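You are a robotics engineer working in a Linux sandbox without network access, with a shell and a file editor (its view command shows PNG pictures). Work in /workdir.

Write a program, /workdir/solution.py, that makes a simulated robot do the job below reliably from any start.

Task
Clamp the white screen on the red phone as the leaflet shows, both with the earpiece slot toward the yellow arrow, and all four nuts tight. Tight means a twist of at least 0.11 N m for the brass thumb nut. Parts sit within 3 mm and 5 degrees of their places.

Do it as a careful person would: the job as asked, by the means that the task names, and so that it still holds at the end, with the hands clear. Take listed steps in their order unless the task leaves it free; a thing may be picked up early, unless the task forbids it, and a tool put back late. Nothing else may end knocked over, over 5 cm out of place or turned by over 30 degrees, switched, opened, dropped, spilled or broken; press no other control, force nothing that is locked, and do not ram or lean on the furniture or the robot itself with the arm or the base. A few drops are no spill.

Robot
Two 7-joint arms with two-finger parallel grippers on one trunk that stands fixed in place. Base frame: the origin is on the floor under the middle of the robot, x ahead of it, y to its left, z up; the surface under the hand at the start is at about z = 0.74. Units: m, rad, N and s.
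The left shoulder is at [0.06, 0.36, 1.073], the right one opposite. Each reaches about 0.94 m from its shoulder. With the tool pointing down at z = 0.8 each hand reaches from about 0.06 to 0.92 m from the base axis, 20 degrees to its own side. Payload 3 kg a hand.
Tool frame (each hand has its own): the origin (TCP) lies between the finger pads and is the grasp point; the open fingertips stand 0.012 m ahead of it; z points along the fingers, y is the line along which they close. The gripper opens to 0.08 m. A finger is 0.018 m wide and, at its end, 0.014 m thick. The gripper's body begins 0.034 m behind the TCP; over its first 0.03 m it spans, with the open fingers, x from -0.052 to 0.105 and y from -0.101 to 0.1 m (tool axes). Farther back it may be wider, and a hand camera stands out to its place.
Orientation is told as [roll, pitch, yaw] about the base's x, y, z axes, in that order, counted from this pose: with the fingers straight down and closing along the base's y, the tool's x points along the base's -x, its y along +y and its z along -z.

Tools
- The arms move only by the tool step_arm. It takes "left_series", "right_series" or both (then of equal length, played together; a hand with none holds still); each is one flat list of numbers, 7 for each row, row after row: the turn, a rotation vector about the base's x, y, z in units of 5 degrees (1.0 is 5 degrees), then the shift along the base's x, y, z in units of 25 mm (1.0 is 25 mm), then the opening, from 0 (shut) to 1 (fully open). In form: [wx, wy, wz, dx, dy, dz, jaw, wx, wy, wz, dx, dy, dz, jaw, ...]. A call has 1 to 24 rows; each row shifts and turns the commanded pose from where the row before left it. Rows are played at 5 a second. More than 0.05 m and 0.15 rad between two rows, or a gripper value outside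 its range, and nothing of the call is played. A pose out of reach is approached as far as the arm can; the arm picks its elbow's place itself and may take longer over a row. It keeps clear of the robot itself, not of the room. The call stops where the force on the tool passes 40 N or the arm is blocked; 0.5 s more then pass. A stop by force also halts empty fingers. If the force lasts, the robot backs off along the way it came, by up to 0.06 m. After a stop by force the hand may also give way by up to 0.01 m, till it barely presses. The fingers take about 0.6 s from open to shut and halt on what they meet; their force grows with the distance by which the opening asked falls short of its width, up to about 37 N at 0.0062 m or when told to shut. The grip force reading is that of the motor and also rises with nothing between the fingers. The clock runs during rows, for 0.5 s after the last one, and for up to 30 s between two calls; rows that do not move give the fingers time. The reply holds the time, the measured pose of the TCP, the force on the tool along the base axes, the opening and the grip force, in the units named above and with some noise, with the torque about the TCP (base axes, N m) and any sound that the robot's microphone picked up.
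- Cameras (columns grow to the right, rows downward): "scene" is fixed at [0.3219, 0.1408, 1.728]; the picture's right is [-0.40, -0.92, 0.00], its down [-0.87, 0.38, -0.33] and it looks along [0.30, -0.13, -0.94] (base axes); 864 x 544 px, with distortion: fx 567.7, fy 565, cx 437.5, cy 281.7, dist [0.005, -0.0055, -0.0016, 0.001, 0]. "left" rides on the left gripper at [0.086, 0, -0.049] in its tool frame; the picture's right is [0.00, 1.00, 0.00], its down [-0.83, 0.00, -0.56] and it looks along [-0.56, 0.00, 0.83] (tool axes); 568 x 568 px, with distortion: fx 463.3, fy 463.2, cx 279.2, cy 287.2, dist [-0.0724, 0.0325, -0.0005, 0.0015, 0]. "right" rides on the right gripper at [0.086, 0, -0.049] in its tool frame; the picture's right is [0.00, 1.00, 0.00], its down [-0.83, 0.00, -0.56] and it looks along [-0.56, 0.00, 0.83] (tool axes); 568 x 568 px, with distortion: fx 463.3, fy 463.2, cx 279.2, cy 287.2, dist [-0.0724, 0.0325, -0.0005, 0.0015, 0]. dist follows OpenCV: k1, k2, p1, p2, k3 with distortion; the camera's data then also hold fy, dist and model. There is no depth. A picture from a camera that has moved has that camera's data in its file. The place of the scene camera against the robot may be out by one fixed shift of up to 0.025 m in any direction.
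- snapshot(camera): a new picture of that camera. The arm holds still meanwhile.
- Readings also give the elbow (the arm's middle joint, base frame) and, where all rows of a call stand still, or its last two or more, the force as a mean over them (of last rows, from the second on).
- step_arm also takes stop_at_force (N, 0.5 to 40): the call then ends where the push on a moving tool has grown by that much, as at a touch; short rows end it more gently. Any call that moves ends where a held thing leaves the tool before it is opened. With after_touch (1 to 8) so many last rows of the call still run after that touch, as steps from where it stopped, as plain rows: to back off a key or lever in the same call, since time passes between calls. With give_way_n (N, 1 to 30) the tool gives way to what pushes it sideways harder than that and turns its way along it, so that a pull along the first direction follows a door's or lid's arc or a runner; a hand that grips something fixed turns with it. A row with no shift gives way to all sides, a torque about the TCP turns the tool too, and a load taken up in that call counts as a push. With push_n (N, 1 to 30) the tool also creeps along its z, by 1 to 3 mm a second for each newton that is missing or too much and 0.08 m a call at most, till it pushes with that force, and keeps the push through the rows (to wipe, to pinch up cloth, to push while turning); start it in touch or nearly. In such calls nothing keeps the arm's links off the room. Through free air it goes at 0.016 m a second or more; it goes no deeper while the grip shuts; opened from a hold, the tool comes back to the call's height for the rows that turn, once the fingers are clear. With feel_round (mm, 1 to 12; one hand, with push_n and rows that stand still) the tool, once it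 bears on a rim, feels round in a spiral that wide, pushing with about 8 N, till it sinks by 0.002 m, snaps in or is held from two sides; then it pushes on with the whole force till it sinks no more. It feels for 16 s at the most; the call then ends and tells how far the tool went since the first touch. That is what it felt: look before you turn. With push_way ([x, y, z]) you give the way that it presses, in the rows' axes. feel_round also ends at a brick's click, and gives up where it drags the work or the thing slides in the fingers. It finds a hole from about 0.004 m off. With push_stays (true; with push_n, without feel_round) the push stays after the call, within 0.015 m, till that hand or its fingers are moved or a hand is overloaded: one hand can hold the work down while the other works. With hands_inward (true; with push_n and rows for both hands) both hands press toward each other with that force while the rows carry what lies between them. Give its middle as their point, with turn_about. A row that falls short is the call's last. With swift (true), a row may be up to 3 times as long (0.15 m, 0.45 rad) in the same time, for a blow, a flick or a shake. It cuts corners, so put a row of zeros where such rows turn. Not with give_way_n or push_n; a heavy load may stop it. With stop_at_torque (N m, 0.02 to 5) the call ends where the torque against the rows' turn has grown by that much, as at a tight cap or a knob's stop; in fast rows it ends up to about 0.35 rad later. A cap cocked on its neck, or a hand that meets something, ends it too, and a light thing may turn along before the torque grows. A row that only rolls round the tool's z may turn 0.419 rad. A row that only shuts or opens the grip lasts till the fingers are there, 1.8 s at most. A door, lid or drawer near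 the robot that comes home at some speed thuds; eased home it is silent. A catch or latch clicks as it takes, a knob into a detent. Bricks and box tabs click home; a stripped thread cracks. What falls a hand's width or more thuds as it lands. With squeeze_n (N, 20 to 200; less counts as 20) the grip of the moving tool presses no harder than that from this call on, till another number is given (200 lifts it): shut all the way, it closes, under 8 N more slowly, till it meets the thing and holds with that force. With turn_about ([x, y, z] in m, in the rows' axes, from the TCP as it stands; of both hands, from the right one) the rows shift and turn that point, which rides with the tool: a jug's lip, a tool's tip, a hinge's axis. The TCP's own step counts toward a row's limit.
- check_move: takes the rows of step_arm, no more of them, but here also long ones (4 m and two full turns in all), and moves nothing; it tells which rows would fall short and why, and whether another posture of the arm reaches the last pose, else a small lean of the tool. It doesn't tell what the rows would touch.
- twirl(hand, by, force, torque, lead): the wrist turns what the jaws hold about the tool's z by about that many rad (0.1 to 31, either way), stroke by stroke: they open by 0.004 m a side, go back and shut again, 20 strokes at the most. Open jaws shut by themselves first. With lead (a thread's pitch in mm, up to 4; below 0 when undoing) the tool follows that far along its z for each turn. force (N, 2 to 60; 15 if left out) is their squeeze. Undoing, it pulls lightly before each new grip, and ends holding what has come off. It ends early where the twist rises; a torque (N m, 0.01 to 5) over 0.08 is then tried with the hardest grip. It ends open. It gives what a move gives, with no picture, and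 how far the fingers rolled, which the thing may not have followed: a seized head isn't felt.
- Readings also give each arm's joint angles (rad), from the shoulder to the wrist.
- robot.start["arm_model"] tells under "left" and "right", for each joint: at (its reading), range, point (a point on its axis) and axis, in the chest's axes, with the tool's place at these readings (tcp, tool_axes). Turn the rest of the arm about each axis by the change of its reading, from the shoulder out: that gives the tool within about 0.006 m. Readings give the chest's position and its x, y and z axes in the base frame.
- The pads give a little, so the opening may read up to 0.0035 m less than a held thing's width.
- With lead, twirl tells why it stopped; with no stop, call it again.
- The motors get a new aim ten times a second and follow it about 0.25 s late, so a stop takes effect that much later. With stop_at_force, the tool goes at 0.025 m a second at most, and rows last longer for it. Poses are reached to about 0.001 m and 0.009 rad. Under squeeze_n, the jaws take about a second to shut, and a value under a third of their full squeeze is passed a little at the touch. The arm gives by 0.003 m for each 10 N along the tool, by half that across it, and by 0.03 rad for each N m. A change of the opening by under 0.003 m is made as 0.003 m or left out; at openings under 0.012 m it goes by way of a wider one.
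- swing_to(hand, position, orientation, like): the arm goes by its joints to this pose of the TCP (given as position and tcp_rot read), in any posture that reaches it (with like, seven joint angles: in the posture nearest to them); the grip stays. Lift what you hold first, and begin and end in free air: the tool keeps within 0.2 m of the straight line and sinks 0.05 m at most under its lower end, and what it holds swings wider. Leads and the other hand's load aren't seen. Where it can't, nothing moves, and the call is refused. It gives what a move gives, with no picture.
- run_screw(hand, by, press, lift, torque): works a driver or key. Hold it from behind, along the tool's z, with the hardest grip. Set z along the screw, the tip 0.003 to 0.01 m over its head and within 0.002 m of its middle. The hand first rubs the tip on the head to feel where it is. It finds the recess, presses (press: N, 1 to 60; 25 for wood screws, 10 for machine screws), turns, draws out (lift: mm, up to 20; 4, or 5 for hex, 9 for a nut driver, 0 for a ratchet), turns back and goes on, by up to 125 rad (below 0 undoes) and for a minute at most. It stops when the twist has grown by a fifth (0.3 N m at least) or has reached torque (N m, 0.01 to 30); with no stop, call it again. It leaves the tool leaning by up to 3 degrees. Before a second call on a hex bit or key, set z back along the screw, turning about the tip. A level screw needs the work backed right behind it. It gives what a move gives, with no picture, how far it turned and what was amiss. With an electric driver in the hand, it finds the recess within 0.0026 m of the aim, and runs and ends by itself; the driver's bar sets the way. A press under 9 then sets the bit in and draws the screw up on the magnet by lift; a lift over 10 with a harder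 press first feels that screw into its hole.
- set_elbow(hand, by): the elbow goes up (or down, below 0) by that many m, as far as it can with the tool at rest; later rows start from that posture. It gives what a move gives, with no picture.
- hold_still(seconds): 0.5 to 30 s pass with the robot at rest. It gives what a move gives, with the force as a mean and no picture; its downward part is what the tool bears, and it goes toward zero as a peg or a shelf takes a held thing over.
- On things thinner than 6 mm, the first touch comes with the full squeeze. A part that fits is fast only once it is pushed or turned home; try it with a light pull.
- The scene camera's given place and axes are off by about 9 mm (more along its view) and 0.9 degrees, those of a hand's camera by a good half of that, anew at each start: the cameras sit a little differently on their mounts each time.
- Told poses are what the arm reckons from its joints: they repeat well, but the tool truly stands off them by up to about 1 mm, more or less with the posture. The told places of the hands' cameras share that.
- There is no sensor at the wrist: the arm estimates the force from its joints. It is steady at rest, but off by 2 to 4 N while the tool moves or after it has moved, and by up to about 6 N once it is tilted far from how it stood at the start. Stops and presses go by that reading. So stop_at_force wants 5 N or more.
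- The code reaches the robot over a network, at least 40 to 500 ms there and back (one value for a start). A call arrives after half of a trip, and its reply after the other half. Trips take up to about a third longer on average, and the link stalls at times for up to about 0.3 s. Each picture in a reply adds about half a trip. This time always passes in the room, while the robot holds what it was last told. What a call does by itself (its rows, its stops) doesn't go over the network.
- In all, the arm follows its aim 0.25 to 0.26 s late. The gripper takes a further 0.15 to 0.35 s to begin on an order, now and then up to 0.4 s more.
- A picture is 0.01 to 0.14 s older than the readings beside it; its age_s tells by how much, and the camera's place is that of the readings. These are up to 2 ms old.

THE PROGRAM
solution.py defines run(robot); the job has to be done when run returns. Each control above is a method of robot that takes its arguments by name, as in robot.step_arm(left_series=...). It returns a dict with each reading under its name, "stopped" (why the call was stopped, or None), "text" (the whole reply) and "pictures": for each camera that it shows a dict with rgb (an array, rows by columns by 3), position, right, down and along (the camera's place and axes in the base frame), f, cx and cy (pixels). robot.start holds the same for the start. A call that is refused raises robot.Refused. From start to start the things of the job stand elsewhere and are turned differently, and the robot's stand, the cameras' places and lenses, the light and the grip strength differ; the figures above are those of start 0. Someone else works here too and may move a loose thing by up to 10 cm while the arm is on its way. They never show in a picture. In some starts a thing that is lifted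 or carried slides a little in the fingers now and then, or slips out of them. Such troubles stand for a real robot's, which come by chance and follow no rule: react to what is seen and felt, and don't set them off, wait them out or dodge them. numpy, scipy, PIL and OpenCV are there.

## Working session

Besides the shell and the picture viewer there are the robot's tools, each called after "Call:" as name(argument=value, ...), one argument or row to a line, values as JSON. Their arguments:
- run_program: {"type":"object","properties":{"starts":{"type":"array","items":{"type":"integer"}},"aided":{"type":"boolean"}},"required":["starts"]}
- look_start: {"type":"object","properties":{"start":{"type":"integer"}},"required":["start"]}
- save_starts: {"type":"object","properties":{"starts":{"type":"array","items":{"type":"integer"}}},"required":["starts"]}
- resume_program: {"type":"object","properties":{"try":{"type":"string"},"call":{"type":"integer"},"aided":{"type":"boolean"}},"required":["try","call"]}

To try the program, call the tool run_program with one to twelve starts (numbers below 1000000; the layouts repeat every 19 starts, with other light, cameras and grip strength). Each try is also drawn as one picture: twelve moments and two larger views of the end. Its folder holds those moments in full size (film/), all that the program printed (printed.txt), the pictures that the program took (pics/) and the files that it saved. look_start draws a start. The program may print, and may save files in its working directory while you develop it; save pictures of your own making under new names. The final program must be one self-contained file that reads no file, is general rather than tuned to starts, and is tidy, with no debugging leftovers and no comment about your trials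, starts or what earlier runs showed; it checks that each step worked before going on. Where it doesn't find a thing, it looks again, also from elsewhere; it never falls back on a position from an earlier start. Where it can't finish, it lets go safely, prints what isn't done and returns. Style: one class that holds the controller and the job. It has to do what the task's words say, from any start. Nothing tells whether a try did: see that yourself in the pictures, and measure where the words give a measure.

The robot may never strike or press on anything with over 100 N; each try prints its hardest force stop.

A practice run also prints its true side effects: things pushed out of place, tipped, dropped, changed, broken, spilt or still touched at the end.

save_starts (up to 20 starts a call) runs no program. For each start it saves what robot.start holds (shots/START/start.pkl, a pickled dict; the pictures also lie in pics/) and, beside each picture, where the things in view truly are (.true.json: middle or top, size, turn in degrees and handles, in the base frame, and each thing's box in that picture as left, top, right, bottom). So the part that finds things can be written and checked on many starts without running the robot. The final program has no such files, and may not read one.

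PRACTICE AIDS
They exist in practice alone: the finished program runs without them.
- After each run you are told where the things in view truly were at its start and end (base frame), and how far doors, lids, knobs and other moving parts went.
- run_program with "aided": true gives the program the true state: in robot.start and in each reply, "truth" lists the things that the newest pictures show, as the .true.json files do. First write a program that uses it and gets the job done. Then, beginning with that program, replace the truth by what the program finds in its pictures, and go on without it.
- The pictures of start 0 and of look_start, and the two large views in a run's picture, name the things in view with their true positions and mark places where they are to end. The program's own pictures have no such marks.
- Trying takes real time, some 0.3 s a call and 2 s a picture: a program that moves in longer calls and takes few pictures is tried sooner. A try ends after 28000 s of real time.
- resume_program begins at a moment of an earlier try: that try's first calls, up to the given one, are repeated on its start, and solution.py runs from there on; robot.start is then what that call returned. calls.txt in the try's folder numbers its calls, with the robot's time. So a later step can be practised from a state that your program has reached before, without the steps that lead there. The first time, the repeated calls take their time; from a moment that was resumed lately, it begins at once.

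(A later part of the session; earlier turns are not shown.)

```bash
cd /workdir; cat dev/src/a_head* dev/src/b_motion*
```

```text
"""Clamp the white screen on the red phone, as the leaflet shows.

The layers go into the clamp in the leaflet's order, the two bars go over the
studs, and the four thumb nuts are run down and then tightened crosswise.
Every place comes from the cameras. Poses are 4 x 4 matrices in the base frame;
a box is a pose with its half sizes. The clamp's own frame has x along its
length, y away from the robot and z up from the top of the work board.
"""
from functools import partial
from itertools import product
from types import SimpleNamespace

import cv2
import numpy as np
from scipy.spatial.transform import Rotation

# The robot. SIDE is the sign of each arm's y.
SIDE = {"left": 1, "right": -1}
SHOULDER = np.array([0.06, 0.36, 1.073])
ARM_LENGTH, WRIST_BACK, WRIST_ASIDE = 0.7194, 0.207, 0.088
WRIST_MIDDLE, WRIST_RANGE = 0.785, 2.5
TIP, FULL_GAP, MOST_LEAN = 0.012, 0.08, 0.95
# A place for the left tool with the elbow right over the shoulder, and an arm's joint angles there.
EASY_PLACE, EASY_JOINTS = np.array([0.565, 0.2, 1.02]), [0.3, 0.0, 0.0, 2.2, 0.0, 0.93, 0.3]
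UP = np.array([0.0, 0.0, 1.0])
DOWN = np.diag([-1.0, 1.0, -1.0, 1.0])
# Gripper body, its plug, the camera and the flange: x, y and z limits in the tool frame.
HAND = [(-0.030, 0.030, -0.103, 0.103, -0.100, -0.032),
        (-0.054, 0.000, -0.022, 0.022, -0.100, -0.033),
        (0.000, 0.106, -0.022, 0.022, -0.120, -0.033),
        (-0.052, 0.052, -0.052, 0.052, -0.250, -0.100)]

# The parts: x along the length (toward the earpiece), z up.
LAYERS = ("green pad", "phone", "screen", "orange pad", "plate")
SIZE = {"green pad": (0.124, 0.058, 0.005), "phone": (0.124, 0.058, 0.008),
        "screen": (0.121, 0.055, 0.003), "orange pad": (0.124, 0.058, 0.005),
        "plate": (0.124, 0.058, 0.008), "bar": (0.104, 0.016, 0.009),
        "nut": (0.0236, 0.0236, 0.015), "clamp": (0.180, 0.112, 0.014)}
GENTLE = ("green pad", "phone", "screen", "orange pad")
COUNT = {**dict.fromkeys(LAYERS, 1), "bar": 2, "nut": 4}
COLLAR_RADIUS, COLLAR_HEIGHT = 0.007, 0.004
# Rectangles printed on a part's top: from x, to x, half width.
MARKINGS = {"phone": [(-0.0369, 0.0195, 0.0206), (0.0246, 0.0467, 0.0207), (0.0493, 0.0546, 0.008),
                      (-0.0571, 0.0571, 0.0245)],
            "screen": [(-0.0453, 0.0445, 0.0243)]}
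# How a thing looks against the grey bench: nested rectangles, each given by its inset and
# its colour as (brightness, red over green, green over blue), in logarithms.
LOOKS = {"clamp": [(0, 0, (0.0, -0.3, -0.4))],
         "green pad": [(0, 0, (0.0, -0.6, 0.45))],
         "orange pad": [(0, 0, (0.0, 0.6, 0.85))],
         "phone": [(0, 0, (0.0, 0.6, 0.2)), (0.003, 0.003, (0.45, 0.1, 0.25)),
                   (0.018, 0.008, (-0.1, -0.1, 0.1))],
         "screen": [(0, 0, (0.45, 0, 0)), (0.0155, 0.0035, (-0.8, 0, 0))],
         "plate": [(0, 0, (0.35, 0, 0))],
         "bar": [(0, 0, (-0.55, 0, 0))],
         "nut": [(0, 0, (0.0, 0.2, 0.9))]}
# The least and the most of a part's top that is green, that is yellow and that is black.
SHARES = {"green pad": ((0.6, 0, 0), (1, 0.3, 0.3)), "orange pad": ((0, 0.6, 0), (0.3, 1, 0.3)),
          "phone": ((0.06, 0, 0), (0.4, 0.3, 1)), "screen": ((0, 0, 0.1), (0.06, 0.3, 1)),
          "plate": ((0, 0, 0), (0.06, 0.3, 0.2)), "bar": ((0, 0, 0.4), (0.2, 0.3, 1)),
          "nut": ((0, 0.5, 0), (0.3, 1, 0.4))}
# What tells a thing's front end: its place along x, and the colour that it has more of.
FRONT_MARK = {"clamp": (0.079, (0, 1, 1)), "phone": (0.052, (-1, 0, 0)), "screen": (0.0525, (-1, 0, 0))}
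TO_TINTS = np.array([[1 / 3, 1, 0], [1 / 3, -1, 1], [1 / 3, 0, -1]], "f4")

# The fixture, in the clamp's frame.
TABLE_HEIGHT, BOARD_THICKNESS = 0.74, 0.006
BOARD = (-0.34, 0.34, -0.17, 0.35, -0.1, 0.0)
TABLE = (-2.0, 2.0, -2.0, 2.0, -0.1, -BOARD_THICKNESS)
NEXT_STATION = (0.44, 0.9, -0.15, 0.5, -0.1, 0.09)
RIB_ASIDE, RIB_HEIGHT = 0.04, 0.008
STUDS = [(-0.036, -0.042), (0.036, 0.042), (0.036, -0.042), (-0.036, 0.042)]
SHOULDER_TOP, STUD_TOP, GUIDE_TOP = 0.042, 0.062, 0.038
STACK_TOP = SIZE["clamp"][2] + sum(SIZE[kind][2] for kind in LAYERS)
LEAFLET_FOOT, LEAFLET_HALF_WIDTH, LEAFLET_SLANT, LEAFLET_LEAN = 0.1525, 0.21, 0.282, 0.35

# The thread: a nut set on its stud sinks to THREAD_START, then runs down by LEAD mm a turn.
THREAD_START, LEAD, NUT_HOLD = 0.057, 1.0, 0.009
# Twists in N m: that of a nut that bears, and those that make it tight, with a margin over the 0.11 asked.
SNUG, TIGHT = 0.06, (0.2, 0.17, 0.15)

# The share of an outline that pictures must bear out.
SURE, LIKELY, FAINT = 0.48, 0.33, 0.25
ATTEMPTS = 14


def pose(position=(0, 0, 0), turn=(0, 0, 0)):
    """Poses from positions and rotation vectors (one or many)."""
    position, turn = np.broadcast_arrays(np.array(position, float), np.array(turn, float))
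    out = np.zeros(position.shape[:-1] + (4, 4))
    out[..., :3, :3] = Rotation.from_rotvec(turn.copy()).as_matrix()
    out[..., :3, 3] = position
    out[..., 3, 3] = 1
    return out


def heading(yaw, pitch=0.0, roll=0.0):
    """Tool orientations, counted from fingers down and closing along y."""
    angles = np.stack(np.broadcast_arrays(roll, pitch, yaw), -1)
    return pose(turn=Rotation.from_euler("xyz", angles).as_rotvec()) @ DOWN


def shifted(poses, by):
    out = poses.copy()
    out[..., :3, 3] += by
    return out


def carried(frame, points):
    """Points of a frame, in the frame's parent."""
    return np.asarray(points) @ frame[:3, :3].T + frame[:3, 3]


def turn_of(poses):
    return Rotation.from_matrix(poses[..., :3, :3]).as_rotvec()


def yaw_of(place):
    return np.arctan2(place[1, 0], place[0, 0])


def length(vectors):
    return np.linalg.norm(vectors, axis=-1)


def unit(vectors):
    return vectors / np.maximum(length(vectors), 1e-9)[..., None]


def dot(a, b):
    return np.sum(a * b, -1)


def angle_between(a, b):
    return np.arccos(np.clip(dot(unit(a), unit(b)), -1, 1))


def swing(a, b):
    """The shortest rotation vector that takes direction a to direction b."""
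    return unit(np.cross(a, b)) * angle_between(a, b)[..., None]


def wrapped(angle):
    return (angle + np.pi) % (2 * np.pi) - np.pi


def block(limits, frame=np.eye(4)):
    """A box from its x, y and z limits in a frame."""
    low, high = np.reshape(limits, (3, 2)).T
    return frame @ pose((low + high) / 2), (high - low) / 2


def separation(pose_a, half_a, pose_b, half_b):
    """Gaps between pairs of boxes along their best separating axis; below 0 they overlap."""
    r = pose_a[:, :3, :3].transpose(0, 2, 1) @ pose_b[:, :3, :3]
    t = np.einsum("nji,nj->ni", pose_a[:, :3, :3], pose_b[:, :3, 3] - pose_a[:, :3, 3])
    q = np.abs(r)
    faces_a = np.abs(t) - half_a - np.einsum("nij,nj->ni", q, half_b)
    faces_b = np.abs(np.einsum("ni,nij->nj", t, r)) - half_b - np.einsum("ni,nij->nj", half_a, q)
    i, j = [1, 2, 0], [2, 0, 1]
    edges = (np.abs(t[:, j, None] * r[:, i] - t[:, i, None] * r[:, j])
             - half_a[:, i, None] * q[:, j] - half_a[:, j, None] * q[:, i]
             - half_b[:, None, i] * q[:, :, j] - half_b[:, None, j] * q[:, :, i])
    edges = np.where(q < 0.999, edges / np.sqrt(np.maximum(1 - r * r, 1e-3)), -1.0)
    return np.max([faces_a.max(1), faces_b.max(1), edges.max((1, 2))], 0)


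def room(poses, half, boxes, enough=0.03):
    """The least gap between a box at each of the poses and the other boxes."""
    others, halves = np.array([b[0] for b in boxes]), np.array([b[1] for b in boxes])
    half = np.broadcast_to(half, (len(poses), 3))
    extent = np.einsum("nij,nj->ni", np.abs(poses[:, :3, :3]), half)
    extents = np.einsum("nij,nj->ni", np.abs(others[:, :3, :3]), halves)
    near = [np.abs(poses[:, i, 3, None] - others[:, i, 3]) - extent[:, i, None] < extents[:, i] + enough for i in range(3)]
    a, b = np.nonzero(near[0] & near[1] & near[2])
    out = np.full(len(poses), enough)
    np.minimum.at(out, a, separation(poses[a], half[a], others[b], halves[b]))
    return out


def gap_under(kind, place, boxes, most=0.012):
    """How far a part at a pose could sink before it meets one of the boxes."""
    drops = np.arange(-0.008, most, 0.00025)
    half = np.array(SIZE[kind]) / 2 - (0.002, 0.002, 0)
    free = room(pose(np.outer(-drops, UP)) @ place, half, boxes, 0.001) > 0
    return drops[-1 if free.all() else np.argmin(free)]


def laid_flat(kind, place, boxes, leeway):
    """The pose, levelled and set on what is under it, if no end of the part moves more than the leeway; else None."""
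    flat = pose(place[:3, 3], yaw_of(place) * UP) @ pose(turn=(np.pi * (place[2, 2] < 0), 0, 0))
    gap = gap_under(kind, flat, boxes)
    level = abs(place[2, 2]) > 0.9 and np.all(np.abs(place[2, :2]) * SIZE[kind][:2] < leeway)
    return shifted(flat, -gap * UP) if level and abs(gap) < leeway else None


def blocked(origin, points, boxes):
    """Whether a box lies on each line from the origin to the points."""
    ways = points - origin
    directions = unit(ways)
    hit = np.zeros(len(points), bool)
    for frame, half in boxes:
        middle = frame[:3, 3] - origin
        near = np.flatnonzero(middle @ middle - (directions @ middle) ** 2 < half @ half)
        start, way = -middle @ frame[:3, :3], ways[near] @ frame[:3, :3] + 1e-12
        one, two = (-half - start) / way, (half - start) / way
        enter, leave = np.minimum(one, two).max(1), np.maximum(one, two).min(1)
        hit[near] |= (enter < leave) & (enter < 1) & (leave > 0)
    return hit


class ScreenClampJob:
    """The controller and the job."""

    def __init__(self, robot):
        self.robot = robot
        self.state = robot.start
        self.hand = None
        self.aim = {hand: self.tool(hand) for hand in SIDE}
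        self.gap = dict.fromkeys(SIDE, FULL_GAP)
        self.mount = {hand: np.linalg.inv(self.tool(hand))
                      @ self.told_place(robot.start["pictures"][hand]) for hand in SIDE}
        self.lens = {camera: np.eye(4) for camera in (*SIDE, "scene")}
        self.outlines = {kind: outline(kind) for kind in LOOKS}
        self.clamp = None
        self.clamp_for = {}
        self.nudge = np.eye(4)
        self.arrow = np.zeros(3)
        self.leaflet = pose((0, LEAFLET_FOOT, 0))
        self.parts = []
        self.rests = {}
        self.held = None
        self.dropped = None
        self.chance = np.random.default_rng(0)

    # ---------------------------------------------------------------- the room

    def floor(self):
        return [block(BOARD, self.clamp), block(TABLE, self.clamp)]

    @staticmethod
    def floor_height(points):
        """The height of the bare bench under points of the clamp's frame."""
        x, y = points[..., 0], points[..., 1]
        return np.where((x > BOARD[0]) & (x < BOARD[1]) & (y > BOARD[2]) & (y < BOARD[3]), 0, -BOARD_THICKNESS)

    def leaflet_boxes(self):
        foot = self.clamp @ self.leaflet
        wide = LEAFLET_HALF_WIDTH + 0.004
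        span = 2 * LEAFLET_SLANT * np.sin(LEAFLET_LEAN)
        return [block((-wide, wide, -0.002, 0.05, 0, LEAFLET_SLANT + 0.005),
                      foot @ pose(turn=(-LEAFLET_LEAN, 0, 0))),
                block((-wide, wide, -0.05, 0.002, 0, LEAFLET_SLANT + 0.005),
                      foot @ pose((0, span, 0), (LEAFLET_LEAN, 0, 0)))]

    def clamp_boxes(self):
        limits = [(-0.09, 0.09, -0.056, 0.056, 0, SIZE["clamp"][2])]
        for x, y in STUDS:
            limits.append((x - 0.0065, x + 0.0065, y - 0.0065, y + 0.0065, 0, SHOULDER_TOP))
            limits.append((x - 0.003, x + 0.003, y - 0.003, y + 0.003, 0, STUD_TOP))
            for xs, ys in (((0.0626, 0.0676), (0.0203, 0.0296)), ((0.0533, 0.0626), (0.0296, 0.0346))):
                limits.append((*np.sort(np.sign(x) * np.array(xs)),
                               *np.sort(np.sign(y) * np.array(ys)), 0, GUIDE_TOP))
        return [block(limit, self.clamp @ self.nudge) for limit in limits]

    def part_box(self, part, margin=0.0):
        """A part's box; the poses of parts are kept in the clamp's frame."""
        return self.clamp @ part.pose, np.array(SIZE[part.kind]) / 2 + margin

    def others(self, *but):
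        return [part for part in self.parts
                if part.pose is not None and not any(part is other for other in (self.held, *but))]

    def screens(self, part, above=-0.0005):
        """What hides a part from a camera, or must not be taken for it; other parts count that far above their tops."""
        kind = part and part.kind
        return self.leaflet_boxes() + self.clamp_boxes() + [
            self.part_box(other, (0.004, 0.004, 0.004 if other.kind == kind else above)) for other in self.others(part)]

    def obstacles(self, but=None, nor=None):
        """The boxes that a hand must keep off while it deals with a part; the two of the floor come first."""
        ribs = [block((x - 0.005, x + 0.005, -0.026, 0.026, 0, RIB_HEIGHT), self.clamp @ rest)
                for rest in self.rests.values() for x in (-RIB_ASIDE, RIB_ASIDE)]
        snags = [(self.clamp @ place, half) for place, half in but.snags] if but else []
        return (self.floor() + self.leaflet_boxes() + self.clamp_boxes() + ribs + snags
                + [self.part_box(part) for part in self.others(but, nor)] + [block(NEXT_STATION, self.clamp)])

    # ----------------------------------------------------------------- the arms

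    def tool(self, hand=None):
        """The measured pose of a hand's tool."""
        hand = hand or self.hand
        roll, pitch, yaw = self.state[hand + "_tcp_rot"]
        return shifted(heading(yaw, pitch, roll), self.state[hand + "_position"])

    def reading(self, name):
        return np.array(self.state[f"{self.hand}_{name}"])

    @staticmethod
    def posture(hand, tools):
        """For tool poses: the wrist's place, the reach to spare, the yaw, the lean and the last joint."""
        shoulder = SHOULDER * (1, SIDE[hand], 1)
        axis = tools[..., :3, 2]
        flange = tools[..., :3, 3] - WRIST_BACK * axis - shoulder
        wrist = flange - WRIST_ASIDE * unit(flange - axis * dot(flange, axis)[..., None])
        lean = swing(-UP, axis)
        upright = pose(turn=-lean) @ tools @ DOWN
        middle = np.arctan2(flange[..., 1], flange[..., 0]) - SIDE[hand] * WRIST_MIDDLE
        twist = wrapped(np.arctan2(upright[..., 1, 0], upright[..., 0, 0]) - middle)
        return SimpleNamespace(wrist=wrist + shoulder, spare=ARM_LENGTH - length(wrist),
                               yaw=middle + twist, lean=lean, twist=twist)

    def reaches(self, hand, tools, spare=0.002):
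        arm = self.posture(hand, tools)
        return (arm.spare > spare) & (np.abs(arm.twist) < WRIST_RANGE)

    @staticmethod
    def fingers(tools, gap):
        """The boxes of the two finger tips and then of the two finger roots."""
        return [(tools @ pose(np.multiply.outer(side * (gap + thick) / 2, (0, 1, 0)) + (0, 0, (back + front) / 2)),
                 np.array([wide, thick, front - back]) / 2)
                for wide, thick, back, front in ((0.018, 0.014, -0.008, TIP), (0.022, 0.026, -0.034, -0.008))
                for side in (-1, 1)]

    def hand_room(self, hand, tools, gap, boxes):
        """The least gap to the boxes at each tool pose: that of the finger tips and that of the rest."""
        solids = self.fingers(tools, gap) + [(tools @ frame, half) for frame, half in map(block, HAND)]
        solids.append((pose(self.posture(hand, tools).wrist), np.full(3, 0.06)))
        gaps = [room(frames, half, boxes, 0.016) for frames, half in solids]
        return np.min(gaps[:2], 0), np.min(gaps[2:], 0)

    def between(self, hand, start, end, step):
        """Tool poses from start to end, turning the way that the wrist can."""
        one, two = self.posture(hand, start), self.posture(hand, end)
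        turn = abs(two.yaw - one.yaw) + length(two.lean - one.lean)
        count = int(max(length(end[:3, 3] - start[:3, 3]) / step, turn / 0.13)) + 1
        share = np.arange(1, count + 1)[:, None] / count
        place = start[:3, 3] + share * (end[:3, 3] - start[:3, 3])
        return (pose(place, one.lean + share * (two.lean - one.lean))
                @ heading(one.yaw + share[:, 0] * (two.yaw - one.yaw)))

    def along(self, hand, corners, step):
        return np.concatenate([self.between(hand, a, b, step) for a, b in zip(corners, corners[1:])])

    def play(self, tools, **options):
        """Send the working hand through the poses; returns why it stopped, or None."""
        hand = self.hand
        for first in range(0, len(tools), 24):
            after = tools[first:first + 24]
            before = np.concatenate([self.aim[hand][None], after[:-1]])
            rows = np.column_stack([turn_of(after @ np.linalg.inv(before)) / np.radians(5),
                                    (after[:, :3, 3] - before[:, :3, 3]) / 0.025,
                                    np.full(len(after), self.gap[hand] / FULL_GAP)])
            self.state = self.robot.step_arm(**{hand + "_series": rows.ravel().tolist()}, **options)
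            self.aim[hand] = after[-1]
            if self.state["stopped"] or self.miss(after[-1]) > 0.0025:
                self.aim[hand] = self.tool()
            if self.held and ("left the tool" in (self.state["stopped"] or "") or self.reading("finger_gap") < 0.004):
                self.lose_held()
            if self.state["stopped"]:
                return self.state["stopped"]
        return None

    def lose_held(self):
        """The held part has slipped out: it is to be looked for under the hand."""
        part, self.held = self.held, None
        place = np.linalg.inv(self.clamp) @ self.tool() @ part.hold
        part.pose, part.measured = pose((*place[:2, 3], 0.02), yaw_of(place) * UP), False
        self.dropped = part
        raise RuntimeError(f"the {part.kind} slipped out")

    def miss(self, goal):
        """How far the tool is from a pose, with its turn counted at 5 cm."""
        tool = self.tool()
        return max(length(tool[:3, 3] - goal[:3, 3]), 0.05 * length(turn_of(tool @ np.linalg.inv(goal))))

    def move(self, *corners, step=0.035, **options):
        return self.play(self.along(self.hand, [self.aim[self.hand], *corners], step), **options)

    def free_move(self, *corners, step=0.035):
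        """A move that must meet nothing."""
        for _ in range(3):
            stopped = self.move(*corners, step=step)
            if stopped:
                raise RuntimeError(f"the {self.hand} arm stopped: {stopped}")
            if self.miss(corners[-1]) < 0.0025:
                return
            corners = corners[-1:]
        raise RuntimeError(f"the {self.hand} arm fell short")

    def settle(self, goal):
        """Work the last fraction of a millimetre off."""
        for _ in range(4):
            if self.miss(goal) < 0.0004:
                return
            tool, aim = self.tool(), self.aim[self.hand]
            aim = pose(aim[:3, 3] + 0.6 * (goal[:3, 3] - tool[:3, 3]),
                       0.6 * turn_of(goal @ np.linalg.inv(tool))) @ pose(turn=turn_of(aim))
            self.play(np.array([aim, aim]))
            self.aim[self.hand] = goal

    def set_gap(self, gap, **options):
        self.gap[self.hand] = min(gap, FULL_GAP)
        return self.play(np.array([self.aim[self.hand]] * 2), **options)

    def travel(self, goal):
        """Go up, across and on to the goal, by the lowest way that is clear."""
        hand, start, boxes = self.hand, self.aim[self.hand], self.obstacles()
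        best = None
        for height, back in product((0.04, 0.06, 0.09, 0.11, 0.14, 0.2)[0 if self.held else 2:], (0.0, 0.06, 0.14)):
            lifts = [self.clamp[2, 3] + height - end[2, 3] for end in (start, goal)]
            ends = [shifted(start, UP * max(lifts[0], 0)), shifted(goal, UP * (lifts[1] if self.held else max(lifts[1], 0)))]
            pulled = [shifted(end, -back * self.clamp[:3, 1]) for end in ends] if back else []
            corners = [ends[0], *pulled, ends[1]]
            tools = self.along(hand, corners, 0.02)
            clear = np.min(self.hand_room(hand, tools, self.reading("finger_gap") if self.held else self.gap[hand], boxes))
            if self.held:
                clear = min(clear, room(tools @ self.held.hold, np.array(SIZE[self.held.kind]) / 2, boxes).min())
            if self.posture(hand, tools).spare.min() < -0.003:
                clear -= 0.02
            if best is None or clear > best[0]:
                best = clear, corners
            if clear > 0.008:
                break
        self.free_move(*best[1], goal)

    def carry(self, goal):
        """Bring the held part over the clamp: low along the bench, then up, and in from the nearest open side."""
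        x, y, _ = carried(np.linalg.inv(self.clamp), (goal @ self.held.hold)[:3, 3])
        reach = 0.1 + SIZE[self.held.kind][0 if self.held.kind in LAYERS else 1] / 2
        ways = [(reach - x, 0, 0), (-reach - x, 0, 0), (0, -0.09 - y, 0)][:3 if self.held.kind == "nut" else 2]
        gates = np.array([shifted(goal, self.clamp[:3, :3] @ way) for way in ways])
        cost = self.strain(self.hand, gates, self.reading("finger_gap"), self.obstacles())
        cost = np.where(np.isfinite(cost), length(gates[:, :2, 3] - self.tool()[:2, 3]), np.inf)
        if np.isfinite(cost.min()):
            self.travel(gates[np.argmin(cost)])
            self.free_move(goal)
        else:
            self.travel(goal)

    def park(self, hand):
        """Take a hand out of the way of the other one and of the scene camera."""
        self.hand = hand
        home = shifted(heading(0.0), (0.42, 0.6 * SIDE[hand], 1.02))
        if self.clamp is None:
            self.free_move(home)
        else:
            self.travel(shifted(heading(0.0), (0.5, 0.3 * SIDE[hand], 0.95)))
            self.free_move(home)
        self.hand = None

    def use(self, hand):
        """Make a hand the working one."""
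        if self.hand != hand:
            if self.hand:
                self.park(self.hand)
            self.hand = hand
            self.clamp = self.clamp_for.get(hand, self.clamp)
        if self.clamp is not None and np.abs(self.reading("joint angles")[[0, 2]]).max() > 1.5:
            self.unwind()

    def unwind(self):
        """An arm that picks its own elbow can wind its shoulder up, which costs it reach: swing it back."""
        self.travel(shifted(heading(0.0), EASY_PLACE * (1, SIDE[self.hand], 1)))
        try:
            self.state = self.robot.swing_to(hand=self.hand, position=self.reading("position").tolist(),
                                             orientation=self.reading("tcp_rot").tolist(), like=EASY_JOINTS)
        except self.robot.Refused:
            self.state = self.robot.set_elbow(hand=self.hand, by=0.3)
        self.aim[self.hand] = self.tool()
```

```bash
cd /workdir; cat dev/src/h_job*
```

```text
    # ------------------------------------------------------------------ handling

    def lower(self, goal, beyond=0.0015, step=0.002):
        """Go down to a pose until something is met; returns how far above the pose the tool ended."""
        self.move(shifted(goal, -beyond * UP), step=step, stop_at_force=6)
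        return self.tool()[2, 3] - goal[2, 3]

    def rise(self, by=0.0):
        """Straight up, to the height at which the fingers pass over the clamp or by that much."""
        self.aim[self.hand] = tool = self.tool()
        self.free_move(shifted(tool, UP * max(by, 0 if by else self.clamp[2, 3] + 0.09 - tool[2, 3])))

    def pick(self, part, take):
        """Check from above that the part is still there, then take it."""
        self.use(take.hand)
        kind, planned = part.kind, self.clamp @ part.pose
        self.gap[self.hand] = take.gap
        self.travel(shifted(take.tool, 0.075 * UP))
        leeway = np.abs(np.array([(0.005, 0.005, 0.05), (0.003, 0.003, 0.0003)]) @ planned[:3, :3]).ravel() + 1e-4
        place, support = self.fit(kind, planned, [self.picture()], leeway, (0.003, 0.002, 0.001, 0.001), self.screens(part))
        part.measured = False
        if support < FAINT:
            raise RuntimeError(f"the {kind} is no longer where it was")
        turn = 0 if kind == "nut" else turn_of(place @ np.linalg.inv(planned))[2]
        change = pose((*place[:2, 3], 0), turn * UP) @ pose((*-planned[:2, 3], 0))
        part.pose = np.linalg.inv(self.clamp) @ change @ planned
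        tool = change @ take.tool
        self.free_move(shifted(tool, 0.065 * UP))
        grazes = self.hand_room(self.hand, shifted(tool, -0.0015 * UP)[None], take.gap, self.obstacles(part))[0][0] < 0
        height = self.lower(tool, 0.003 * grazes, 0.003)
        if height > 0.003:
            tips = self.fingers(np.linalg.inv(self.clamp) @ self.tool() @ pose(0.008 * UP), take.gap)[:2]
            part.snags = part.snags + [(place, half * (0.7, 0.5, 0.6)) for place, half in tips]
            raise RuntimeError(f"the fingers met something beside the {kind}")
        if self.state["stopped"]:
            tool[2, 3] += height + 0.0004
        self.settle(tool)
        hold = np.linalg.inv(self.tool()) @ tool @ take.hold
        self.set_gap(0, squeeze_n=20 if kind in GENTLE else 200)
        gap = self.reading("finger_gap")
        if not take.width * np.cos(take.askew) - 0.0045 < gap < (take.gap - 0.005 if take.askew > 0.3 else take.width + 0.002):
            raise RuntimeError(f"the fingers did not close on the {kind}")
        hold[1, 3] = take.hold[1, 3]
        self.held, part.hold, part.seat, part.snags = part, hold, None, []
        self.rise(0.012)

    def check_hold(self):
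        """See how the held part lies in the fingers, in case it has slid. A very small slide is mostly the camera's error."""
        part, view = self.held, self.picture()
        leeway = np.abs(np.array([(0.004, 0.08, 0.004), (0.004, 0.0007, 0.002)]) @ part.hold[:3, :3]).ravel()
        fits = []
        for pitch, slide in product((0, -0.12, 0.12, -0.3, 0.3), (0, -0.004, 0.004, -0.009, 0.009)):
            guess = view.tool @ pose((slide, 0, 0), (0, pitch, 0)) @ part.hold
            fits.append(self.fit(part.kind, guess, [view], leeway, (0.003, 0.002, 0.001, 0.0006), []))
            if fits[0][1] > SURE + 0.1:
                break
        place, support = max(fits, key=lambda fit: fit[1])
        if support > LIKELY:
            change = np.linalg.inv(view.tool) @ place
            pitch = turn_of(change @ np.linalg.inv(part.hold))[1]
            slid = change[0, 3] - part.hold[0, 3]
            slid *= slid ** 2 / (slid ** 2 + 0.002 ** 2)
            part.hold = (pose((part.hold[0, 3] + slid, part.hold[1, 3], change[2, 3]), (0, pitch, 0))
                         @ pose(turn=turn_of(part.hold)))

    def tool_for(self, goal):
        return self.clamp @ goal.pose @ np.linalg.inv(self.held.hold)

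    def let_go(self, place):
        """Open the fingers a little and rise; the part is then at the place.

        Jaws that lean to one side first move off that way, which tips a leaning part over.
        """
        part, self.held = self.held, None
        part.pose, part.measured = place, False
        self.aim[self.hand] = tool = self.tool()
        self.set_gap(self.reading("finger_gap") + 0.011)
        if abs(tool[2, 1]) > 0.25:
            self.move(shifted(tool, -0.022 * np.sign(tool[2, 1]) * unit(tool[:3, 1] * (1, 1, 0))), step=0.004)
        self.move(shifted(self.aim[self.hand], 0.012 * UP), step=0.004)
        self.rise()

    def put_down(self, goal):
        """Lay the held part on the bench."""
        self.travel(shifted(self.tool_for(goal), 0.04 * UP))
        self.check_hold()
        tool = self.tool_for(goal)
        if np.isinf(self.strain(self.hand, tool[None], self.reading("finger_gap"), self.obstacles(), -0.002)[0]):
            tool = shifted(self.aim[self.hand], -0.04 * UP)
        self.free_move(shifted(tool, 0.02 * UP))
        self.lower(tool, 0.001, 0.003)
        self.let_go(np.linalg.inv(self.clamp) @ self.tool() @ self.held.hold)

    def slide(self, part, plan):
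        """Press lightly on a part and draw it along; where it will drop, the hand follows it down if there is room."""
        self.use(plan.hand)
        self.gap[self.hand] = 0.004
        self.travel(shifted(plan.tool, 0.015 * UP))
        self.lower(plan.tool, 0.012)
        part.measured, part.snags = False, []
        start = self.aim[self.hand]
        if plan.follows:
            self.move(shifted(start, plan.way), step=0.006, push_n=6)
        else:
            self.move(shifted(start, -0.002 * UP), shifted(start, plan.way - 0.002 * UP), step=0.004)
        part.pose = np.linalg.inv(self.clamp) @ shifted(self.clamp @ part.pose, (self.tool() - start)[:3, 3] * (1, 1, 0))
        self.rise()

    def sink(self, tool, slack):
        """Lower the held part onto studs, feeling round for them if it catches; True if it came near the pose."""
        if self.lower(tool, 0.001) > slack:
            self.play(np.array([self.aim[self.hand]] * 3), push_n=6, feel_round=3)
        return self.tool()[2, 3] - tool[2, 3] < slack

    def lay_in(self, goal):
        """Put the held layer between the guides, or the held bar over its studs.

        Where it catches, the end that was pushed up shows which way to go, and the sides are tried in turn.
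        A layer that has tipped in the fingers comes level again as it is pressed down.
        """
        part, bar = self.held, self.held.kind == "bar"
        underside = goal.pose[2, 3] - SIZE[part.kind][2] / 2
        catch = max((STUD_TOP if bar else GUIDE_TOP) - underside, 0)
        self.carry(shifted(self.tool_for(goal), (STUD_TOP + 0.01 - underside) * UP))
        self.check_hold()
        above = catch + 0.004
        for along, aside in ((0, 0), (0, 1), (0, -1), (1, 0), (-1, 0), (0, 2), (0, -2), (2, 0), (-2, 0)):
            tool = self.tool_for(goal)
            tool = shifted(tool, tool[:3, :3] @ (part.drift + 0.0007 * along, 0.0007 * aside, 0) * (1, 1, 0))
            if np.isinf(self.strain(self.hand, tool[None], self.reading("finger_gap") + 0.008,
                                    self.obstacles(), -0.004)[0]):
                raise RuntimeError(f"the {part.kind} has slid too far in the fingers")
            self.free_move(shifted(tool, above * UP))
            self.settle(shifted(tool, above * UP))
            if self.sink(tool, 0.008) if bar else self.lower(tool) < np.clip(0.4 * catch, 0.002, 0.004):
                self.let_go(goal.pose)
                part.seat = goal.seat
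                return
            before = part.hold
            self.rise(0.008 if bar else 0.003)
            self.check_hold()
            tipped = turn_of(part.hold @ np.linalg.inv(before))[1]
            if not bar:
                slid = part.hold[0, 3] - before[0, 3]
                part.hold = shifted(before, (slid * (abs(slid) > 0.001), 0, 0))
                part.drift = np.clip(part.drift - 0.0006 * np.sign(tipped) * (abs(tipped) > 0.03), -0.0015, 0.0015)
                above = min(self.tool()[2, 3] - tool[2, 3], catch + 0.004)
        raise RuntimeError(f"the {part.kind} does not go into its seat")

    def twirl(self, by, torque):
        """Turn the nut between the fingers; returns how far they rolled and whether the twist rose."""
        self.state = self.robot.twirl(hand=self.hand, by=by, force=15, torque=torque, lead=LEAD)
        self.aim[self.hand], self.gap[self.hand] = self.tool(), float(self.reading("finger_gap"))
        return float(self.state.get("fingers rolled", 0)), "twist" in (self.state["stopped"] or "")

    def screw_on(self, goal):
        """Set the held nut on its stud and run it down until it bears."""
        nut = self.held
        entry = THREAD_START - (goal.pose[2, 3] - SIZE["nut"][2] / 2)
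        self.carry(shifted(self.tool_for(goal), (entry + 0.015) * UP))
        self.check_hold()
        if abs(nut.hold[0, 3]) > 0.0025 or nut.hold[2, 2] > -0.996:
            raise RuntimeError("the nut has slid in the fingers")
        nut.hold = pose(nut.hold[:3, 3], swing(nut.hold[:3, 2], -UP)) @ pose(turn=turn_of(nut.hold))
        tool = shifted(self.tool_for(goal), entry * UP)
        self.free_move(shifted(tool, 0.009 * UP))
        self.settle(shifted(tool, 0.009 * UP))
        if not self.sink(tool, 0.0023):
            raise RuntimeError("the nut does not find its stud")
        self.aim[self.hand] = self.tool()
        self.held, nut.pose, nut.seat = None, goal.pose, goal.seat
        self.run_down(nut)

    def run_down(self, nut):
        """Twirl the nut between the fingers until it bears, keeping the hand over its stud and level with it."""
        lowest = (self.clamp @ self.seat_of("nut", nut.seat))[:3, 3] + NUT_HOLD * UP
        height, total = self.tool()[2, 3] - lowest[2], 0.0
        while total < 50:
            turned, bears = self.twirl(22 if total else 3, SNUG)
            if bears:
                break
            total += max(turned, 3)
            off = lowest + UP * max(height - total / (2 * np.pi) * LEAD / 1000, 0) - self.tool()[:3, 3]
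            if length(off) > 0.001:
                self.settle(shifted(self.tool(), off))
        self.rise()

    def reach_round(self, nut, seat):
        """Put the open fingers round a nut that is on its stud."""
        hold = pose(NUT_HOLD * UP) @ DOWN
        goals = self.in_base(self.goals("nut", seat))
        plans = [self.transfer([SimpleNamespace(hand=hand, tool=self.aim[hand], hold=hold, width=SIZE["nut"][0],
                                                cost=0.3 * (hand != self.hand))], goals, self.obstacles(nut))
                 for hand in SIDE]
        if not any(plans):
            raise LookupError("neither hand gets at a nut on its stud")
        plan = min(filter(None, plans), key=lambda plan: plan.cost)
        self.use(plan.take.hand)
        place = plan.goal.local.pose
        tool = self.clamp @ shifted(place, UP * (nut.pose[2, 3] - place[2, 3])) @ np.linalg.inv(hold)
        self.gap[self.hand] = SIZE["nut"][0] + 0.012
        self.travel(shifted(tool, 0.025 * UP))
        if self.lower(tool, 0, 0.004) > 0.003:
            raise RuntimeError("the fingers met something beside a nut")
        self.settle(tool)

    @staticmethod
    def matches(kind, place, seat):
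        """Whether a measured pose is that of a seat."""
        error = np.linalg.inv(seat) @ place
        turn = angle_between(error[:3, 2], UP) if kind == "nut" else length(turn_of(error))
        return length(error[:3, 3]) < 0.0028 and turn < 0.08

    def settled_in(self, part, seat):
        """Whether a measured part lies in a seat; if so it is noted as being there."""
        for goal in self.goals(part.kind, seat):
            if self.matches(part.kind, part.pose, goal.pose):
                part.pose, part.seat = goal.pose, seat
                return True
        return False

    def on_stud(self, nut, seat):
        """Whether a measured nut sits on the thread of a stud, however far down."""
        off = nut.pose[:3, 3] - self.seat_of("nut", seat)[:3, 3]
        return (nut.measured and length(off[:2]) < 0.0035 and nut.pose[2, 2] > 0.95
                and 0 < nut.pose[2, 3] - STACK_TOP < THREAD_START + 0.0105 - STACK_TOP)

    def seated(self, part):
        """Whether the cameras show a part in its seat; if not, its pose is measured anew."""
        seat = self.clamp @ part.pose
        boxes = self.leaflet_boxes() + self.clamp_boxes()
        place, support = self.fit(part.kind, seat, [self.picture()], (0.005, 0.005, 0.02, 0.001, 0.001, 0.001),
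                                  (0.002, 0.001, 0.001), boxes)
        if support > SURE and self.matches(part.kind, place, seat):
            return True
        self.follow_clamp()
        part.measured = False
        return self.look(part) and self.settled_in(part, part.seat)

    def run_further(self, nut, seat):
        """Run down a nut that is on a stud but still too high; False if it isn't there."""
        for _ in range(3):
            if not self.on_stud(nut, seat):
                return False
            self.reach_round(nut, seat)
            nut.pose, nut.seat = self.seat_of("nut", seat), seat
            self.run_down(nut)
            if self.seated(nut):
                return True
            nut.seat = None
        raise LookupError("a nut does not run down its stud")

    def put_aside(self):
        """Lay the held part down at the handiest free spot."""
        part, boxes = self.held, self.obstacles()
        take = SimpleNamespace(hand=self.hand, tool=self.tool(), hold=part.hold, cost=0, width=self.reading("finger_gap"))
        for spot in self.free_spots(part, boxes)[:200]:
            plan = self.transfer([take], self.in_base(self.releases(part.kind, spot, np.pi)), boxes)
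            if plan:
                return self.put_down(plan.goal.local)
        raise LookupError(f"there is no room to put the {part.kind} down")

    def recover(self):
        """After a mishap: get the hand up and empty, find what has fallen, and see whether the clamp has moved."""
        touched = self.hand and length(self.tool()[:2, 3] - self.clamp[:2, 3]) < 0.2
        for _ in range(4):
            try:
                if self.held:
                    self.rise()
                    self.put_aside()
                elif self.hand:
                    self.aim[self.hand] = self.tool()
                    self.set_gap(max(self.gap[self.hand], self.reading("finger_gap") + 0.011))
                    self.rise()
                if self.dropped:
                    self.rise(0.04)
                    self.measure(self.dropped)
                    self.dropped = None
                return self.follow_clamp() if touched else None
            except RuntimeError as mishap:
                print(mishap)
        raise LookupError("the hand does not come free")

    def attempt(self, step, *arguments):
        """Do a step and return what it gives; after a mishap, recover and return None."""
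        try:
            return step(*arguments)
        except (RuntimeError, ValueError, self.robot.Refused) as mishap:
            print(mishap)
            self.recover()
            return None

    # ------------------------------------------------------------------- the job

    def loose(self, kind=None):
        return [part for part in self.parts if part.seat is None and kind in (None, part.kind)]

    def measure(self, part):
        if not part.measured and (part.pose is None or not self.look(part)):
            self.search(part)

    def plan(self, part, seat):
        boxes = self.obstacles(part)
        return self.direct(part, self.clamp @ part.pose, seat, boxes) or self.detour(part, seat, boxes)

    def carry_out(self, part, plan):
        self.pick(part, plan.take)
        goal = plan.goal.local
        if goal.seat is None:
            self.put_down(goal)
        elif part.kind == "nut":
            self.screw_on(goal)
        else:
            self.lay_in(goal)

    def choose(self, kind, seat):
        """The loose part of a kind that is easiest to bring to a seat, and the hand to look at it with."""
        options = []
        for part in self.loose(kind):
            if part.pose is None:
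                self.search(part)
            place, boxes = self.clamp @ part.pose, self.obstacles(part)
            plan = self.direct(part, place, seat, boxes)
            takes = [take for hand in SIDE for take in self.takes(hand, part, place, boxes)[:1]]
            take = plan.take if plan else min(takes, key=lambda take: take.cost, default=None)
            cost = plan.cost - 0.5 * part.measured if plan else 20 + take.cost if take else 100
            cost -= 200 * self.on_clamp(place)
            options.append((cost, part, take.hand if take else self.hand))
        return min(options, key=lambda option: option[0])[1:]

    def make_room(self, part):
        """Where a part can't be taken as it lies: slide it clear, or put aside a loose neighbour that is in the way."""
        plan = self.slide_way(part, self.obstacles(part))
        if plan:
            return self.slide(part, plan)
        place = self.clamp @ part.pose
        others = [other for other in self.others(part) if other.seat is None]
        for other in sorted(others, key=lambda other: length(other.pose[:2, 3] - part.pose[:2, 3]))[:3]:
            boxes = self.obstacles(part, other)
            if any(self.takes(hand, part, place, boxes) for hand in SIDE) or self.slide_way(part, boxes):
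                self.measure(other)
                plan = self.detour(other, 0, self.obstacles(other) + [self.part_box(part, 0.03)])
                if plan:
                    return self.carry_out(other, plan)
        part.measured, part.snags = False, []
        raise RuntimeError(f"the hands can't get at the {part.kind}")

    def free_seats(self, kind):
        taken = [part.seat for part in self.parts if part.kind == kind]
        return [seat for seat in range(COUNT[kind]) if seat not in taken]

    def advance(self, kind):
        """Bring one part of a kind nearer to a seat: into it if that can be done, else to a better place."""
        seats = self.free_seats(kind)
        part, hand = self.choose(kind, seats[0])
        if hand:
            self.use(hand)
        self.measure(part)
        if any(self.run_further(part, seat) if kind == "nut" else self.settled_in(part, seat) for seat in seats):
            return
        plan = self.plan(part, seats[0])
        if plan is None:
            return self.make_room(part)
        self.carry_out(part, plan)
        if part.seat is not None and not self.seated(part):
            part.seat = None
            print(f"the {kind} is not in its seat")

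    def install(self, kind):
        """Fill the seats of a kind of part."""
        attempts = 0
        while self.free_seats(kind):
            attempts += 1
            if attempts > ATTEMPTS + 4 * COUNT[kind]:
                raise LookupError(f"a {kind} could not be fitted")
            self.attempt(self.advance, kind)

    def free_nut(self, nut):
        """Move a nut if the hands would no longer get at it once the clamp is full; True if nothing is left to do."""
        later, place = self.obstacles(nut) + self.assembly(), self.clamp @ nut.pose
        takes = [take for hand in SIDE for take in self.takes(hand, nut, place, later)]
        if takes and min(take.cost for take in takes) < 2.0 and not self.on_clamp(place):
            return True
        self.measure(nut)
        plan = self.detour(nut, 0, self.obstacles(nut))
        if plan:
            self.carry_out(nut, plan)
        elif self.on_clamp(self.clamp @ nut.pose):
            self.make_room(nut)
        else:
            return True
        return False

    def free_the_nuts(self):
        for nut in self.loose("nut"):
            for _ in range(ATTEMPTS):
                if self.attempt(self.free_nut, nut):
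                    break

    def twist(self, nut, torque):
        """Turn a seated nut on; True if the twist rose to the torque."""
        self.reach_round(nut, nut.seat)
        reached = self.twirl(8, torque)[1]
        self.rise()
        return reached

    def tighten(self):
        """Tighten the nuts crosswise, twice round, in case one has eased another. A weak grip gets a lower aim."""
        self.follow_clamp()
        for nut in 2 * sorted((part for part in self.parts if part.kind == "nut"), key=lambda nut: nut.seat):
            if not any(self.attempt(self.twist, nut, torque) for torque in TIGHT):
                raise LookupError(f"nut no. {nut.seat + 1} does not come tight")

    def run(self):
        steps = [("finding the clamp and the parts", self.survey), ("freeing the nuts", self.free_the_nuts)]
        steps += [(f"fitting the {kind}" + "s" * (count > 1), partial(self.install, kind)) for kind, count in COUNT.items()]
        steps.append(("tightening the nuts", self.tighten))
        try:
            while steps:
                steps[0][1]()
                print("done:", steps.pop(0)[0])
        except Exception as trouble:
            print(f"stopped, since {trouble}; not done: " + ", ".join(name for name, _ in steps))
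        self.finish()

    def finish(self):
        """Leave the hands empty and clear."""
        try:
            if self.held:
                self.recover()
            if self.hand:
                self.park(self.hand)
        except Exception as trouble:
            print(f"not done: clearing the hands, since {trouble}")


def run(robot):
    ScreenClampJob(robot).run()
```

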